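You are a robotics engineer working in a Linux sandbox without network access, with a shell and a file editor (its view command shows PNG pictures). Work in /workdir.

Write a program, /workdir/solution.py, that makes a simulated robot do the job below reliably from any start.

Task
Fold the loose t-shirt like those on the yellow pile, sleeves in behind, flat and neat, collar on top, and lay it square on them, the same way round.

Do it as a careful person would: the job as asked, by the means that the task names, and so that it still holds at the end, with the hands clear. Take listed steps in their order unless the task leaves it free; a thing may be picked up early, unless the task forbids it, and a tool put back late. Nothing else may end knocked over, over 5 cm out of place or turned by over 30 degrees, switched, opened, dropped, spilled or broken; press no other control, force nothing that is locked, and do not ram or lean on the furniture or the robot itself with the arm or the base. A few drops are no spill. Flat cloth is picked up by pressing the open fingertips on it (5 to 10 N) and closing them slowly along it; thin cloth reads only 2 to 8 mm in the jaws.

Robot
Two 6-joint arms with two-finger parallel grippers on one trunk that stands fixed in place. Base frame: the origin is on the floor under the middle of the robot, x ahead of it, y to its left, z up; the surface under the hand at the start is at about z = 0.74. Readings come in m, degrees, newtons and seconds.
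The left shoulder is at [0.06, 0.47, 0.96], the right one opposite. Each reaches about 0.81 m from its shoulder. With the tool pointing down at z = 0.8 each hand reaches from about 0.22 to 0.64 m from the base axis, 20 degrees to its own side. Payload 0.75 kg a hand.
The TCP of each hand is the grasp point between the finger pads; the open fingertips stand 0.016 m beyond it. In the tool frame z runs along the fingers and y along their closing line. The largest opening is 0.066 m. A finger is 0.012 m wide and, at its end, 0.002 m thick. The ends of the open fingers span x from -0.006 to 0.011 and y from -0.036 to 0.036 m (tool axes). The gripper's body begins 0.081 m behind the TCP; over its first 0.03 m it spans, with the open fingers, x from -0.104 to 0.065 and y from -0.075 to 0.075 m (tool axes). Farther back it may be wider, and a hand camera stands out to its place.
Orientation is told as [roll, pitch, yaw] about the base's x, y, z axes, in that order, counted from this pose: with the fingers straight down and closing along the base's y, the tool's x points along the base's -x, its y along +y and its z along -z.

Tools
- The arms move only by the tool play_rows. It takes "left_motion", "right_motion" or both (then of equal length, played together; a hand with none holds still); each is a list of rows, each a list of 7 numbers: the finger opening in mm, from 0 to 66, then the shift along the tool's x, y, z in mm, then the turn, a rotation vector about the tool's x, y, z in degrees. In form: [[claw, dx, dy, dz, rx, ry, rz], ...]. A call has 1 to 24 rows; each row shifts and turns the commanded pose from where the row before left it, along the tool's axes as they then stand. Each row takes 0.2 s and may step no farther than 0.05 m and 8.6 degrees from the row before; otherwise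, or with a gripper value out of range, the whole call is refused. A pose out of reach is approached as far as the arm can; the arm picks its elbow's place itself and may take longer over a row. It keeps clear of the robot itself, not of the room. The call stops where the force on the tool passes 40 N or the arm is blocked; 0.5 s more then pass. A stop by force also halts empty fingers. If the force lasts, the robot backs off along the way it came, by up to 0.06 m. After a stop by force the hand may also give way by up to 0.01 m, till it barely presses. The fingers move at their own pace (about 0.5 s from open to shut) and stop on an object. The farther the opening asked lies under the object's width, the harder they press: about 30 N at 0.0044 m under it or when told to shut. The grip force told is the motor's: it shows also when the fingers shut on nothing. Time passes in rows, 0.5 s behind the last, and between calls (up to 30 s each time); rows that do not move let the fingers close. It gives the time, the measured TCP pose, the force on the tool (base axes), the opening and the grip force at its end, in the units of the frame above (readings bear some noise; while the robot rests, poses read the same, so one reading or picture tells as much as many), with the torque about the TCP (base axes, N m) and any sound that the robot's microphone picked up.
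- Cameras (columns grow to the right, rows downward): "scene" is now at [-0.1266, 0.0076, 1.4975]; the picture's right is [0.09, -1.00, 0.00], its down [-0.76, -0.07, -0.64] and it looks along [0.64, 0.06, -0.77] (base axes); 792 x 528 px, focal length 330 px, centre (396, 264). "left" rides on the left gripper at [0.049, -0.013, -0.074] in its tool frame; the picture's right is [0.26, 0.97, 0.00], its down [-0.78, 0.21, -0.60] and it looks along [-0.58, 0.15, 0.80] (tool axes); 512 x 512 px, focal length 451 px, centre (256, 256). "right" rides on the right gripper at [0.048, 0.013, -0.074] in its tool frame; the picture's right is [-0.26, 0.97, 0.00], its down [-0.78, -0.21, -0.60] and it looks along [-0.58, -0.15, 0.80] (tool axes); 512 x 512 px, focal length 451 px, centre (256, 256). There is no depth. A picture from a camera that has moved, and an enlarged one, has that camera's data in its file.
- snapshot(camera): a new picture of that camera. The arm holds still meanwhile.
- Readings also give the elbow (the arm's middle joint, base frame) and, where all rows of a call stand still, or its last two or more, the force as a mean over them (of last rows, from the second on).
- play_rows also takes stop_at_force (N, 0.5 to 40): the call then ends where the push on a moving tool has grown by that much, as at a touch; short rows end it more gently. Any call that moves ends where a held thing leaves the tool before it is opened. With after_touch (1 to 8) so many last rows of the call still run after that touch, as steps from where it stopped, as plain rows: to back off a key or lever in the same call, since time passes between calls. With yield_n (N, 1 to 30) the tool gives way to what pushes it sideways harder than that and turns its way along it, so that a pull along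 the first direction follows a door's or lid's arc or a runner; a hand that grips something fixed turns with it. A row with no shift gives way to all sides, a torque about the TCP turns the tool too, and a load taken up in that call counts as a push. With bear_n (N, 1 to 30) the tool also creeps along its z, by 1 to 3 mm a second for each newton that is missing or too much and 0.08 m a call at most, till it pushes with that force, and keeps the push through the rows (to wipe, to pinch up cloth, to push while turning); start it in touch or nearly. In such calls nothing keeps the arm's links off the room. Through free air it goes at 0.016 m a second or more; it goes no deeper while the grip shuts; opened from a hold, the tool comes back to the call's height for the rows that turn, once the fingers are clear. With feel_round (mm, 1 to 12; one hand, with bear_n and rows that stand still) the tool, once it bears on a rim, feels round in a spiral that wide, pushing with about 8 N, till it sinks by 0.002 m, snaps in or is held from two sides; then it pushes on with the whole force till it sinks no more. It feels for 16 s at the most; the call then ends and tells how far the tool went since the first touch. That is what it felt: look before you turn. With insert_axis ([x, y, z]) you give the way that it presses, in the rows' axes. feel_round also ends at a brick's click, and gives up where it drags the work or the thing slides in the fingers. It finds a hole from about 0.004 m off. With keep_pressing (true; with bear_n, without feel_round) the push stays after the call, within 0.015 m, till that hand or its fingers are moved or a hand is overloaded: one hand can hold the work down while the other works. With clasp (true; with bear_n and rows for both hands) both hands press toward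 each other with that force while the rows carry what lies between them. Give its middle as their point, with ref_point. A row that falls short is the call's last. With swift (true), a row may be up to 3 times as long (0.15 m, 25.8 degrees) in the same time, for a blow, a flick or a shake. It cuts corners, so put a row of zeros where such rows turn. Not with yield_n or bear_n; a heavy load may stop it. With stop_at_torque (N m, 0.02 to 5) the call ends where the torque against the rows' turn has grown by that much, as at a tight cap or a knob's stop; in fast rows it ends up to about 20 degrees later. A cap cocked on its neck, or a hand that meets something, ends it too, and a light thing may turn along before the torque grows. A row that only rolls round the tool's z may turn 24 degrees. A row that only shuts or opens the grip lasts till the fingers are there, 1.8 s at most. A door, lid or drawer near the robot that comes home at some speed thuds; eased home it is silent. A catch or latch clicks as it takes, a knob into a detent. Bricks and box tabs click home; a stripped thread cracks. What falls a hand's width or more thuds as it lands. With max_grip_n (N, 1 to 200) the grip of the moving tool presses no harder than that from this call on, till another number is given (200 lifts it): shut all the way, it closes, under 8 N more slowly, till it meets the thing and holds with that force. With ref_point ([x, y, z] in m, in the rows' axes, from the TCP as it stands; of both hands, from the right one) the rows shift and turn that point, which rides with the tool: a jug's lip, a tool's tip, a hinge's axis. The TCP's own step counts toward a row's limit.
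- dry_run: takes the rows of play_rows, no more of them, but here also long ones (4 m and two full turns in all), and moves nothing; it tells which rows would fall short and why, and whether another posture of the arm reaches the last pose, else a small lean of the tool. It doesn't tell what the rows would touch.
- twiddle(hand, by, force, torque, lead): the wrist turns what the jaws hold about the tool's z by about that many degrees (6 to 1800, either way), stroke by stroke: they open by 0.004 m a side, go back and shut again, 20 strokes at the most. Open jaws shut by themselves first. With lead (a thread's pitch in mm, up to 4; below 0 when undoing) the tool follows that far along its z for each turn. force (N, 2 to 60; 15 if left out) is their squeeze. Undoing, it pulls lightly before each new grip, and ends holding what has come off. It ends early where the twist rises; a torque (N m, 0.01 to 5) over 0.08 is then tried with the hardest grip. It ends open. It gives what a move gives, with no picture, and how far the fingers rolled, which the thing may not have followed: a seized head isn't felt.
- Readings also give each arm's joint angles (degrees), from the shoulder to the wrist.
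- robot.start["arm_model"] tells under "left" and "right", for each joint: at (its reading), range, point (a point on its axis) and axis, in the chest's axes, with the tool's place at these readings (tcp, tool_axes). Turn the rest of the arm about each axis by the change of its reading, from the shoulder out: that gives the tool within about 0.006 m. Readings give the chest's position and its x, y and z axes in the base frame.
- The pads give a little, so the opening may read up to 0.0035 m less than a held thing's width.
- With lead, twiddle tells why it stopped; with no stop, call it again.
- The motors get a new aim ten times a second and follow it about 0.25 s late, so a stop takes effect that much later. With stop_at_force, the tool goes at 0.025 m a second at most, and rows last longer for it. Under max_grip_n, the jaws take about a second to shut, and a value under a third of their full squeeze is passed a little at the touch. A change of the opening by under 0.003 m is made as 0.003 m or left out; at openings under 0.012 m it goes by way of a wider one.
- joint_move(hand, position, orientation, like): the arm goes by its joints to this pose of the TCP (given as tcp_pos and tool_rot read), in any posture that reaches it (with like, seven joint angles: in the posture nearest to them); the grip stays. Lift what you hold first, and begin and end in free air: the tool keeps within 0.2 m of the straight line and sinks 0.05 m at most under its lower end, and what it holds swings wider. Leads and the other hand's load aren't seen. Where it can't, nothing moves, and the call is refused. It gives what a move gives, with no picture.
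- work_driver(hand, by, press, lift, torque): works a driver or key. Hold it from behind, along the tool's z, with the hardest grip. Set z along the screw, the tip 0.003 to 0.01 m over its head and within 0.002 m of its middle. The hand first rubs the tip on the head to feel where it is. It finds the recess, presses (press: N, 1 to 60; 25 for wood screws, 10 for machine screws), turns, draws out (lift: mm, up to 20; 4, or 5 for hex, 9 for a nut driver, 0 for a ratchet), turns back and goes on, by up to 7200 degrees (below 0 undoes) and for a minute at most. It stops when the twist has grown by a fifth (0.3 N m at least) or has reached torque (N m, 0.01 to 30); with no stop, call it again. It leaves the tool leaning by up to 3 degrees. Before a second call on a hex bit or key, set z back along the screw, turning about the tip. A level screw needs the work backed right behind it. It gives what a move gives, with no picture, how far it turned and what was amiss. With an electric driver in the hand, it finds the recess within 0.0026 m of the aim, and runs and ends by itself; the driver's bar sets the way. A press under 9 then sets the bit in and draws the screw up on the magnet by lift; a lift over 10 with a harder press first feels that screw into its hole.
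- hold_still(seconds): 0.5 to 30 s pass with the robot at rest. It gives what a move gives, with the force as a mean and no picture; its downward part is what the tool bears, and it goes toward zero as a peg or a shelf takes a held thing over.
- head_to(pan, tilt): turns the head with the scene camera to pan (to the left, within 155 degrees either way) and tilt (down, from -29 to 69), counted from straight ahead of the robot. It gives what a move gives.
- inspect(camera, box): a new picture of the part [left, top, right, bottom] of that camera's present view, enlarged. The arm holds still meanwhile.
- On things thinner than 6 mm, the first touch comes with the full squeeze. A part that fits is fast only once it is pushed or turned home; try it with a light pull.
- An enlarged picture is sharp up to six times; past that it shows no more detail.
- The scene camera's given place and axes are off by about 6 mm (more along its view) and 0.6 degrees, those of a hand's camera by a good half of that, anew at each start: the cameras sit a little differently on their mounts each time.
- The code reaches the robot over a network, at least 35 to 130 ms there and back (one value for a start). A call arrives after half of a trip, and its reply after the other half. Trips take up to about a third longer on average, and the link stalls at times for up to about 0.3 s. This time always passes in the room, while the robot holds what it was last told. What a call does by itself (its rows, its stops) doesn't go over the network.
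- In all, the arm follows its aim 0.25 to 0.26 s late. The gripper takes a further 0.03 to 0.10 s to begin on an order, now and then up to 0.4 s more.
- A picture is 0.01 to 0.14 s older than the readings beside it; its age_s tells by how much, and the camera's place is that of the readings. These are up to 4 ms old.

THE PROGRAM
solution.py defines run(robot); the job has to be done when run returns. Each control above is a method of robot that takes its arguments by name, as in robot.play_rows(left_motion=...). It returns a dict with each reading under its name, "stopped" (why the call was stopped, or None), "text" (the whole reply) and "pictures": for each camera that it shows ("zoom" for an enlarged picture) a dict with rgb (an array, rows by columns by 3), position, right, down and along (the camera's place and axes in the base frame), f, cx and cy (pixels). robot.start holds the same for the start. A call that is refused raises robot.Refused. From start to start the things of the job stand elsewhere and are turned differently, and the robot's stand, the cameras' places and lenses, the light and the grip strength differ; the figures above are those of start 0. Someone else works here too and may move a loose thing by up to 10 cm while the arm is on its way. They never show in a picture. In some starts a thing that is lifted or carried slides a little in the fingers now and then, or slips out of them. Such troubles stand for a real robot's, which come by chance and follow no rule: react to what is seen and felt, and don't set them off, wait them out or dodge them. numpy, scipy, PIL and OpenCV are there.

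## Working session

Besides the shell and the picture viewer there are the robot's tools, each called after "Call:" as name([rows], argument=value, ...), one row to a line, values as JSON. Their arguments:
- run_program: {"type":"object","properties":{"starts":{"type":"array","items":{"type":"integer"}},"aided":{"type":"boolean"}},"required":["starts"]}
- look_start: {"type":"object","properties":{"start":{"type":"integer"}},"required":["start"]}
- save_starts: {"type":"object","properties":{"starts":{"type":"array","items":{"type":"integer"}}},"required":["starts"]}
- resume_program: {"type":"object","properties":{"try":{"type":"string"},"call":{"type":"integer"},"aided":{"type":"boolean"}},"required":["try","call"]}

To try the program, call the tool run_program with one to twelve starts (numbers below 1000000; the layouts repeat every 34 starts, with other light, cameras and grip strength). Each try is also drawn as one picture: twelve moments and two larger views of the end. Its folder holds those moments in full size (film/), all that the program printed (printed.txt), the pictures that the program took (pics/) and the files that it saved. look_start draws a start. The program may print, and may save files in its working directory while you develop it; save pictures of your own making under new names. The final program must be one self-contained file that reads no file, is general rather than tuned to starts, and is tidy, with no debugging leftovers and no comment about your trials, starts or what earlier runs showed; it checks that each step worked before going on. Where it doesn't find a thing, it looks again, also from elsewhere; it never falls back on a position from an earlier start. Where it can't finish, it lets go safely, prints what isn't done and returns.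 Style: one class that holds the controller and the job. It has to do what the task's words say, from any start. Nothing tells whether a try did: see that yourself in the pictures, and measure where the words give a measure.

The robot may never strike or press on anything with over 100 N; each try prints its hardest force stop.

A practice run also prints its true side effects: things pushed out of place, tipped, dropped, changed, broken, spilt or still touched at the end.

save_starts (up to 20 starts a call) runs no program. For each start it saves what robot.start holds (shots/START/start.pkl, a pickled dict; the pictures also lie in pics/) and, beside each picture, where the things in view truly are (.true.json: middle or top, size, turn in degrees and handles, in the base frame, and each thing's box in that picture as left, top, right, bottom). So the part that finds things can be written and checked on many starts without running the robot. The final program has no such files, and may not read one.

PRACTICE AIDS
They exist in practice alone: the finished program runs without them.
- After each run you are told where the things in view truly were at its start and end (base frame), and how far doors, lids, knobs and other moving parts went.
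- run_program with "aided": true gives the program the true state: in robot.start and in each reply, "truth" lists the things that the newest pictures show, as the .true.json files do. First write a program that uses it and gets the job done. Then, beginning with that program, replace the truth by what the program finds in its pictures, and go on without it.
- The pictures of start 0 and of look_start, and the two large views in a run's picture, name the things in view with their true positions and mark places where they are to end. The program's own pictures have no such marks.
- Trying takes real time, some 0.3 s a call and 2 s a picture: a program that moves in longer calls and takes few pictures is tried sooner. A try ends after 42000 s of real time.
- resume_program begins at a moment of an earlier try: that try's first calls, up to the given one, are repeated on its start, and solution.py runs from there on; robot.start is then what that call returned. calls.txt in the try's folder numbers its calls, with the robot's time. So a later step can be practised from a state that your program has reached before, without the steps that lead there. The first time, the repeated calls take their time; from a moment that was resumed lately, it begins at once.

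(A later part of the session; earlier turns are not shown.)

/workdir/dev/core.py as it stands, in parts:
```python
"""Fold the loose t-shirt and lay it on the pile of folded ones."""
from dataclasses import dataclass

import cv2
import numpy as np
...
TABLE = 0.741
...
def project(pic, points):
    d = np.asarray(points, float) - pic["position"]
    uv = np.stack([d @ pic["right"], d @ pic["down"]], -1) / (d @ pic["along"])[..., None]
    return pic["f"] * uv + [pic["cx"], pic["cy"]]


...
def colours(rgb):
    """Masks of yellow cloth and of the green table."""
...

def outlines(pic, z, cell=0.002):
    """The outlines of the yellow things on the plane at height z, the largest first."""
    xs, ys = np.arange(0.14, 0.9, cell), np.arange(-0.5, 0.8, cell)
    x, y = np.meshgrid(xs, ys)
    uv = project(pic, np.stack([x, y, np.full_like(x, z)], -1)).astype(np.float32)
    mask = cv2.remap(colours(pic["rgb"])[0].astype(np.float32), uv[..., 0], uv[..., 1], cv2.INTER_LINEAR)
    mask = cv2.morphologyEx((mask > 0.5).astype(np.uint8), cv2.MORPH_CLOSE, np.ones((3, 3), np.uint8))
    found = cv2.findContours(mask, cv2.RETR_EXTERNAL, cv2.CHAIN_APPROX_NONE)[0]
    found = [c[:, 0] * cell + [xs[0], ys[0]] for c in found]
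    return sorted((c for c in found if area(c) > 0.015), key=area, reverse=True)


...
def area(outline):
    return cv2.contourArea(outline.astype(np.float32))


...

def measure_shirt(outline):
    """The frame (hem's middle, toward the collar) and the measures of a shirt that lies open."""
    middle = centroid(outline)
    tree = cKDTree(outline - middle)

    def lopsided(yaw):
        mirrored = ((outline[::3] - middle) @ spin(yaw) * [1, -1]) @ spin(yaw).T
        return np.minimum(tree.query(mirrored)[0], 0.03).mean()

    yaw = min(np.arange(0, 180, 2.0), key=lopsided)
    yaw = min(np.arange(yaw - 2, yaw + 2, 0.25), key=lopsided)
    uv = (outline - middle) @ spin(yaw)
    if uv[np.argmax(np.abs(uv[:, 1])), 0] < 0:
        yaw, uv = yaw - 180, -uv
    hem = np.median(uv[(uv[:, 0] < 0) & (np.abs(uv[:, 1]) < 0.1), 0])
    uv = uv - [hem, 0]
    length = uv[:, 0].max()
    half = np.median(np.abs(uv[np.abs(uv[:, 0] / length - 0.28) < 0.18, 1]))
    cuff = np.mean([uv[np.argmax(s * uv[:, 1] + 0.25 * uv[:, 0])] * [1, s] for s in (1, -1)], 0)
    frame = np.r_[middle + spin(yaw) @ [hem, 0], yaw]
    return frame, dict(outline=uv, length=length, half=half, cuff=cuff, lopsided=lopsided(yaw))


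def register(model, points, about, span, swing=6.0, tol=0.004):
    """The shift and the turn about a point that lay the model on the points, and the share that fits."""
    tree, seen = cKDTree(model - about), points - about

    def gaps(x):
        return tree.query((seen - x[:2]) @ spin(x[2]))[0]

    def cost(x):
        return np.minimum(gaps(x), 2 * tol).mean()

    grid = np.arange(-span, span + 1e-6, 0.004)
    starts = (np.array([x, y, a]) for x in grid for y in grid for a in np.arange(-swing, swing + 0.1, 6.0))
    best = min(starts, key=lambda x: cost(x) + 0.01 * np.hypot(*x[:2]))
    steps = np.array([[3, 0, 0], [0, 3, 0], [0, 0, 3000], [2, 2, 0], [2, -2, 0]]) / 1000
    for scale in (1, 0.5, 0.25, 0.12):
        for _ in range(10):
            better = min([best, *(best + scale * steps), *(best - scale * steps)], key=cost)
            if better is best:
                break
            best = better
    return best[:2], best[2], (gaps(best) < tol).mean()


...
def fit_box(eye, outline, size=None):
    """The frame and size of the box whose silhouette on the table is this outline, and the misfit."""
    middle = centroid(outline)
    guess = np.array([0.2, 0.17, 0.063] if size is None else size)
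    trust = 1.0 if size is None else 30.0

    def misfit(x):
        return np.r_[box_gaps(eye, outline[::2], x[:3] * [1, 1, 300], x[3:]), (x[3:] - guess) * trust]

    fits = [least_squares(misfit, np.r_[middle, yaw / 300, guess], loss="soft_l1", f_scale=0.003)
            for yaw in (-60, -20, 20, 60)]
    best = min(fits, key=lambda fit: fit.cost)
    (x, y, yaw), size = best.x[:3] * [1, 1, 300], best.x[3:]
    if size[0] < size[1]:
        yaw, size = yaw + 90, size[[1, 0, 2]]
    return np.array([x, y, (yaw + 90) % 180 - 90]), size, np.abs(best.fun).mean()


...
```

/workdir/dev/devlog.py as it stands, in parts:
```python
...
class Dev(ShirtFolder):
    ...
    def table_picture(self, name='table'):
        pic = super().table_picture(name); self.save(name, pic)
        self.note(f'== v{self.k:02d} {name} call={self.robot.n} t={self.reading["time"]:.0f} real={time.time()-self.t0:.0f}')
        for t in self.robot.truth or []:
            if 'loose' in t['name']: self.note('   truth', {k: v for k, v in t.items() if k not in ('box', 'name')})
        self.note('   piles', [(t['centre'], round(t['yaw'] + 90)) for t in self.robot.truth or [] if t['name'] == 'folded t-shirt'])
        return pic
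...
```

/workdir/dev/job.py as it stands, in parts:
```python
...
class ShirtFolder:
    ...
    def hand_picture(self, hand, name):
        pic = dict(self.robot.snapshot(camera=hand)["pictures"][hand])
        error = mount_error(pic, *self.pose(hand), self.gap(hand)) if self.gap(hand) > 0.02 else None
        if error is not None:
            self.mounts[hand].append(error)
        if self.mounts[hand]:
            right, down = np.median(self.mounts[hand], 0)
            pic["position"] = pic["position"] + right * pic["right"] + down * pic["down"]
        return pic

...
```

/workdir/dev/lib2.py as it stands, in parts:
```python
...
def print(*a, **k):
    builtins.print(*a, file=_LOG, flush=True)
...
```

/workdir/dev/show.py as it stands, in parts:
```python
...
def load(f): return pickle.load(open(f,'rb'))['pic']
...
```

View /workdir/view/a.png

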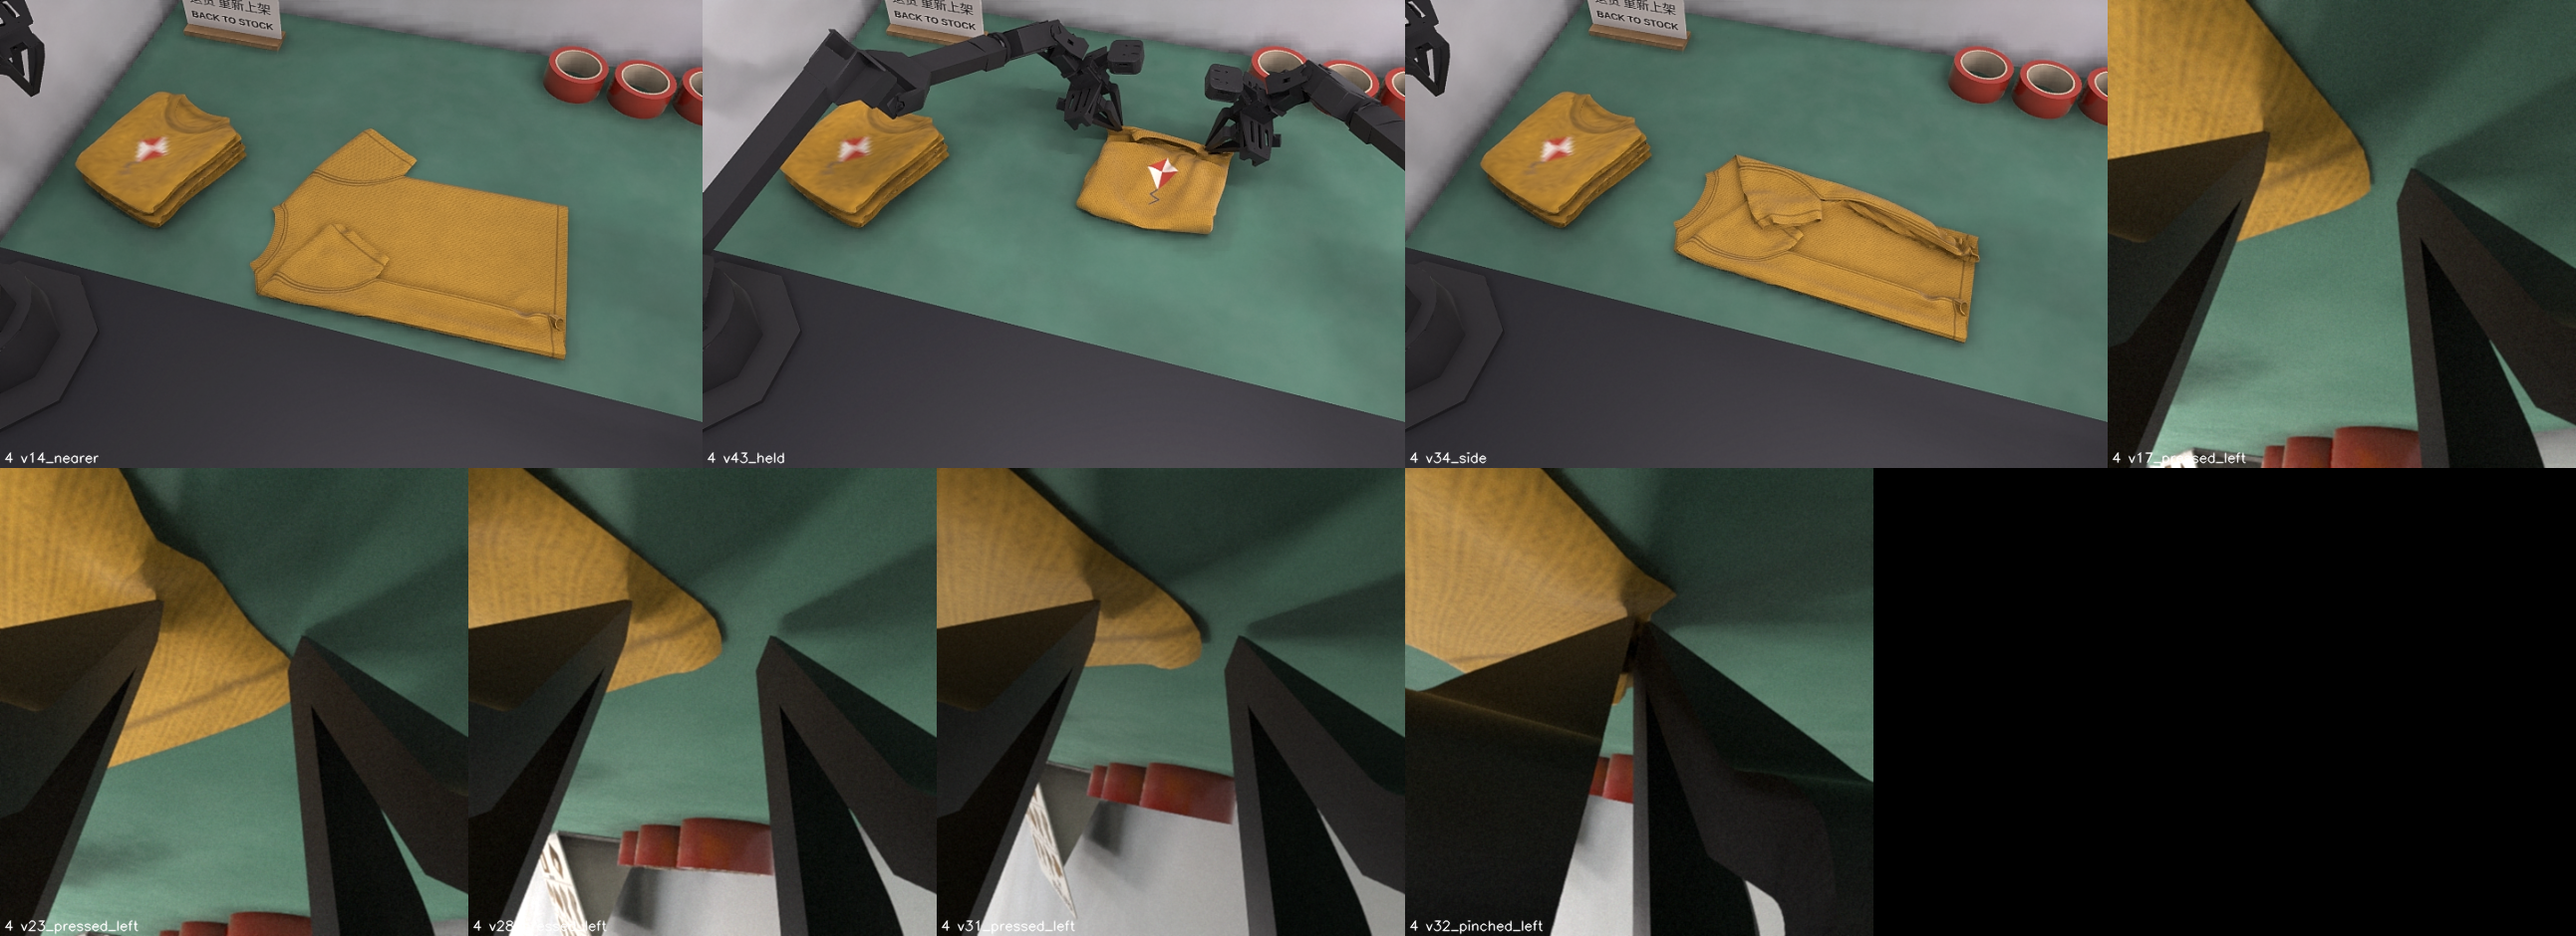

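```bash
cd /workdir/dev; cp job.py job8.py; cp core.py core8.py; cp devlog.py devlog8.py; grep -h "out of reach" ../runs/009_start[0124678]/log.txt | cut -c1-260
python3 - <<'E'
s=open('core.py').read()
s=s.replace('''def outlines(pic, z, cell=0.002):
    """The outlines of the yellow things on the plane at height z, the largest first."""
    xs, ys = np.arange(0.14, 0.9, cell), np.arange(-0.5, 0.8, cell)
    x, y = np.meshgrid(xs, ys)
    uv = project(pic, np.stack([x, y, np.full_like(x, z)], -1)).astype(np.float32)
    mask = cv2.remap(colours(pic["rgb"])[0].astype(np.float32), uv[..., 0], uv[..., 1], cv2.INTER_LINEAR)
    mask = cv2.morphologyEx((mask > 0.5).astype(np.uint8), cv2.MORPH_CLOSE, np.ones((3, 3), np.uint8))
    found = cv2.findContours(mask, cv2.RETR_EXTERNAL, cv2.CHAIN_APPROX_NONE)[0]
    found = [c[:, 0] * cell + [xs[0], ys[0]] for c in found]
    return sorted((c for c in found if area(c) > 0.015), key=area, reverse=True)
''','''def outlines(pic, without=None, cell=0.002):
    """The silhouettes of the yellow things on the table, the largest first; a known one can be left out."""
    origin = np.array([0.14, -0.5])
    x, y = np.meshgrid(np.arange(origin[0], 0.9, cell), np.arange(origin[1], 0.8, cell))
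    uv = project(pic, np.stack([x, y, np.full_like(x, TABLE)], -1)).astype(np.float32)
    mask = cv2.remap(colours(pic["rgb"])[0].astype(np.float32), uv[..., 0], uv[..., 1], cv2.INTER_LINEAR)
    mask = cv2.morphologyEx((mask > 0.5).astype(np.uint8), cv2.MORPH_CLOSE, np.ones((3, 3), np.uint8))
    if without is not None:
        for thickness in (cv2.FILLED, 5):
            cv2.drawContours(mask, [np.round((without - origin) / cell).astype(np.int32)], 0, 0, thickness)
    found = [c[:, 0] * cell + origin for c in cv2.findContours(mask, cv2.RETR_EXTERNAL, cv2.CHAIN_APPROX_NONE)[0]]
    return sorted((c for c in found if area(c) > 0.015), key=area, reverse=True)
''')
s=s.replace('''def measure_shirt(outline):''','''def distances(points, others):
    return cKDTree(others).query(points)[0]


def measure_shirt(outline):''')
s=s.replace('''that lay the model on the points, and the share that fits."""''','''that lay the model on the points, and the gaps that are left."""''')
s=s.replace("return best[:2], best[2], (gaps(best) < tol).mean()","return best[:2], best[2], gaps(best)")
s=s.replace("from dataclasses import dataclass\n","from dataclasses import dataclass\nfrom itertools import permutations\n")
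open('core.py','w').write(s)
E
cat > t12.py <<'E'
import pickle,glob,core
from core import *
np.set_printoptions(precision=3,suppress=True,linewidth=200)
src=open('core.py').read()
for guess,trust in (("0.2, 0.17, 0.063",1.0),("0.19, 0.17, 0.063",4.0),("0.19, 0.17, 0.063",10.0)):
    g={}; exec(src.replace("0.2, 0.17, 0.063",guess).replace("trust = 1.0",f"trust = {trust}"),g); print(guess,trust)
    for s in range(12):
        d=pickle.load(open(f'/workdir/runs/009_start{s}/v01_start.pkl','rb')); o=outlines(d['pic'])
        fr,size,m=g['fit_box'](d['pic']['position'],o[1]); T=[t for t in d['truth'] if t['name']=='folded t-shirt']
        print(s,len(o),[round(area(c),3) for c in o],size,np.r_[1000*(fr[:2]-np.mean([t['centre'][:2] for t in T],0)),fr[2]-np.mean([t['yaw']+90 for t in T])].round(),round(fr[2]),round(1000*m,1))
E
python3 t12.py
```

```text
0.2, 0.17, 0.063 1.0
0 2 [0.155, 0.049] [0.179 0.165 0.066] [ -7. -11.  -1.] 12 3.1
1 2 [0.156, 0.049] [0.183 0.165 0.063] [  5. -19.  -3.] 1 3.4
2 2 [0.16, 0.052] [0.187 0.168 0.063] [-11.  16.  -2.] -1 3.4
3 2 [0.161, 0.052] [0.191 0.169 0.058] [ 2. 10. -1.] -14 3.2
4 2 [0.159, 0.052] [0.194 0.168 0.06 ] [ 3. 19. -1.] -21 3.1
5 2 [0.16, 0.052] [0.19  0.168 0.063] [-11.  13.  -2.] -2 3.4
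6 2 [0.158, 0.051] [0.184 0.167 0.062] [-10.   5.  -2.] -1 3.5
7 2 [0.164, 0.053] [0.19  0.169 0.063] [ 4.  9. -2.] -2 3.5
8 2 [0.152, 0.049] [0.176 0.166 0.067] [-20.   3.  -2.] 13 3.1
9 2 [0.157, 0.049] [0.183 0.168 0.065] [-29.  -3.  -2.] 8 3.3
10 2 [0.158, 0.049] [0.168 0.167 0.08 ] [ -8.  -4. -90.] -66 3.2
11 2 [0.157, 0.052] [0.187 0.167 0.062] [-9. -0. -2.] -2 3.5
0.19, 0.17, 0.063 4.0
0 2 [0.155, 0.049] [0.184 0.168 0.062] [ -5. -10.  -1.] 12 3.2
1 2 [0.156, 0.049] [0.185 0.167 0.061] [  6. -18.  -3.] 1 3.5
2 2 [0.16, 0.052] [0.189 0.169 0.062] [-10.  16.  -2.] -1 3.4
3 2 [0.161, 0.052] [0.19  0.169 0.06 ] [ 2. 10. -1.] -14 3.2
4 2 [0.159, 0.052] [0.192 0.168 0.062] [ 2. 18. -1.] -21 3.1
5 2 [0.16, 0.052] [0.19  0.169 0.063] [-11.  13.  -2.] -2 3.4
6 2 [0.158, 0.051] [0.187 0.169 0.06 ] [-9.  6. -2.] -1 3.5
7 2 [0.164, 0.053] [0.19  0.169 0.063] [ 4.  9. -2.] -2 3.5
8 2 [0.152, 0.049] [0.182 0.169 0.062] [-18.   5.  -1.] 13 3.2
9 2 [0.157, 0.049] [0.186 0.17  0.063] [-28.  -2.  -2.] 8 3.4
10 2 [0.158, 0.049] [0.187 0.172 0.063] [-1.  2.  0.] 25 3.4
11 2 [0.157, 0.052] [0.189 0.169 0.061] [-8.  0. -2.] -2 3.5
0.19, 0.17, 0.063 10.0
0 2 [0.155, 0.049] [0.189 0.17  0.059] [-4. -9. -1.] 12 3.4
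1 2 [0.156, 0.049] [0.189 0.17  0.058] [  7. -17.  -2.] 1 3.7
2 2 [0.16, 0.052] [0.19  0.17  0.062] [-11.  16.  -2.] -1 3.4
3 2 [0.161, 0.052] [0.19  0.17  0.061] [ 1. 10. -1.] -14 3.3
4 2 [0.159, 0.052] [0.19  0.169 0.063] [ 1. 18. -1.] -20 3.2
5 2 [0.16, 0.052] [0.19  0.17  0.063] [-11.  13.  -2.] -2 3.4
6 2 [0.158, 0.051] [0.189 0.17  0.059] [-9.  6. -2.] -1 3.7
7 2 [0.164, 0.053] [0.19  0.17  0.063] [ 4.  9. -2.] -2 3.5
8 2 [0.152, 0.049] [0.185 0.17  0.061] [-17.   5.  -1.] 14 3.5
9 2 [0.157, 0.049] [0.188 0.17  0.062] [-28.  -2.  -1.] 9 3.5
10 2 [0.158, 0.049] [0.189 0.171 0.063] [-1.  2.  0.] 25 3.5
11 2 [0.157, 0.052] [0.19  0.17  0.061] [-9.  0. -2.] -2 3.6
```

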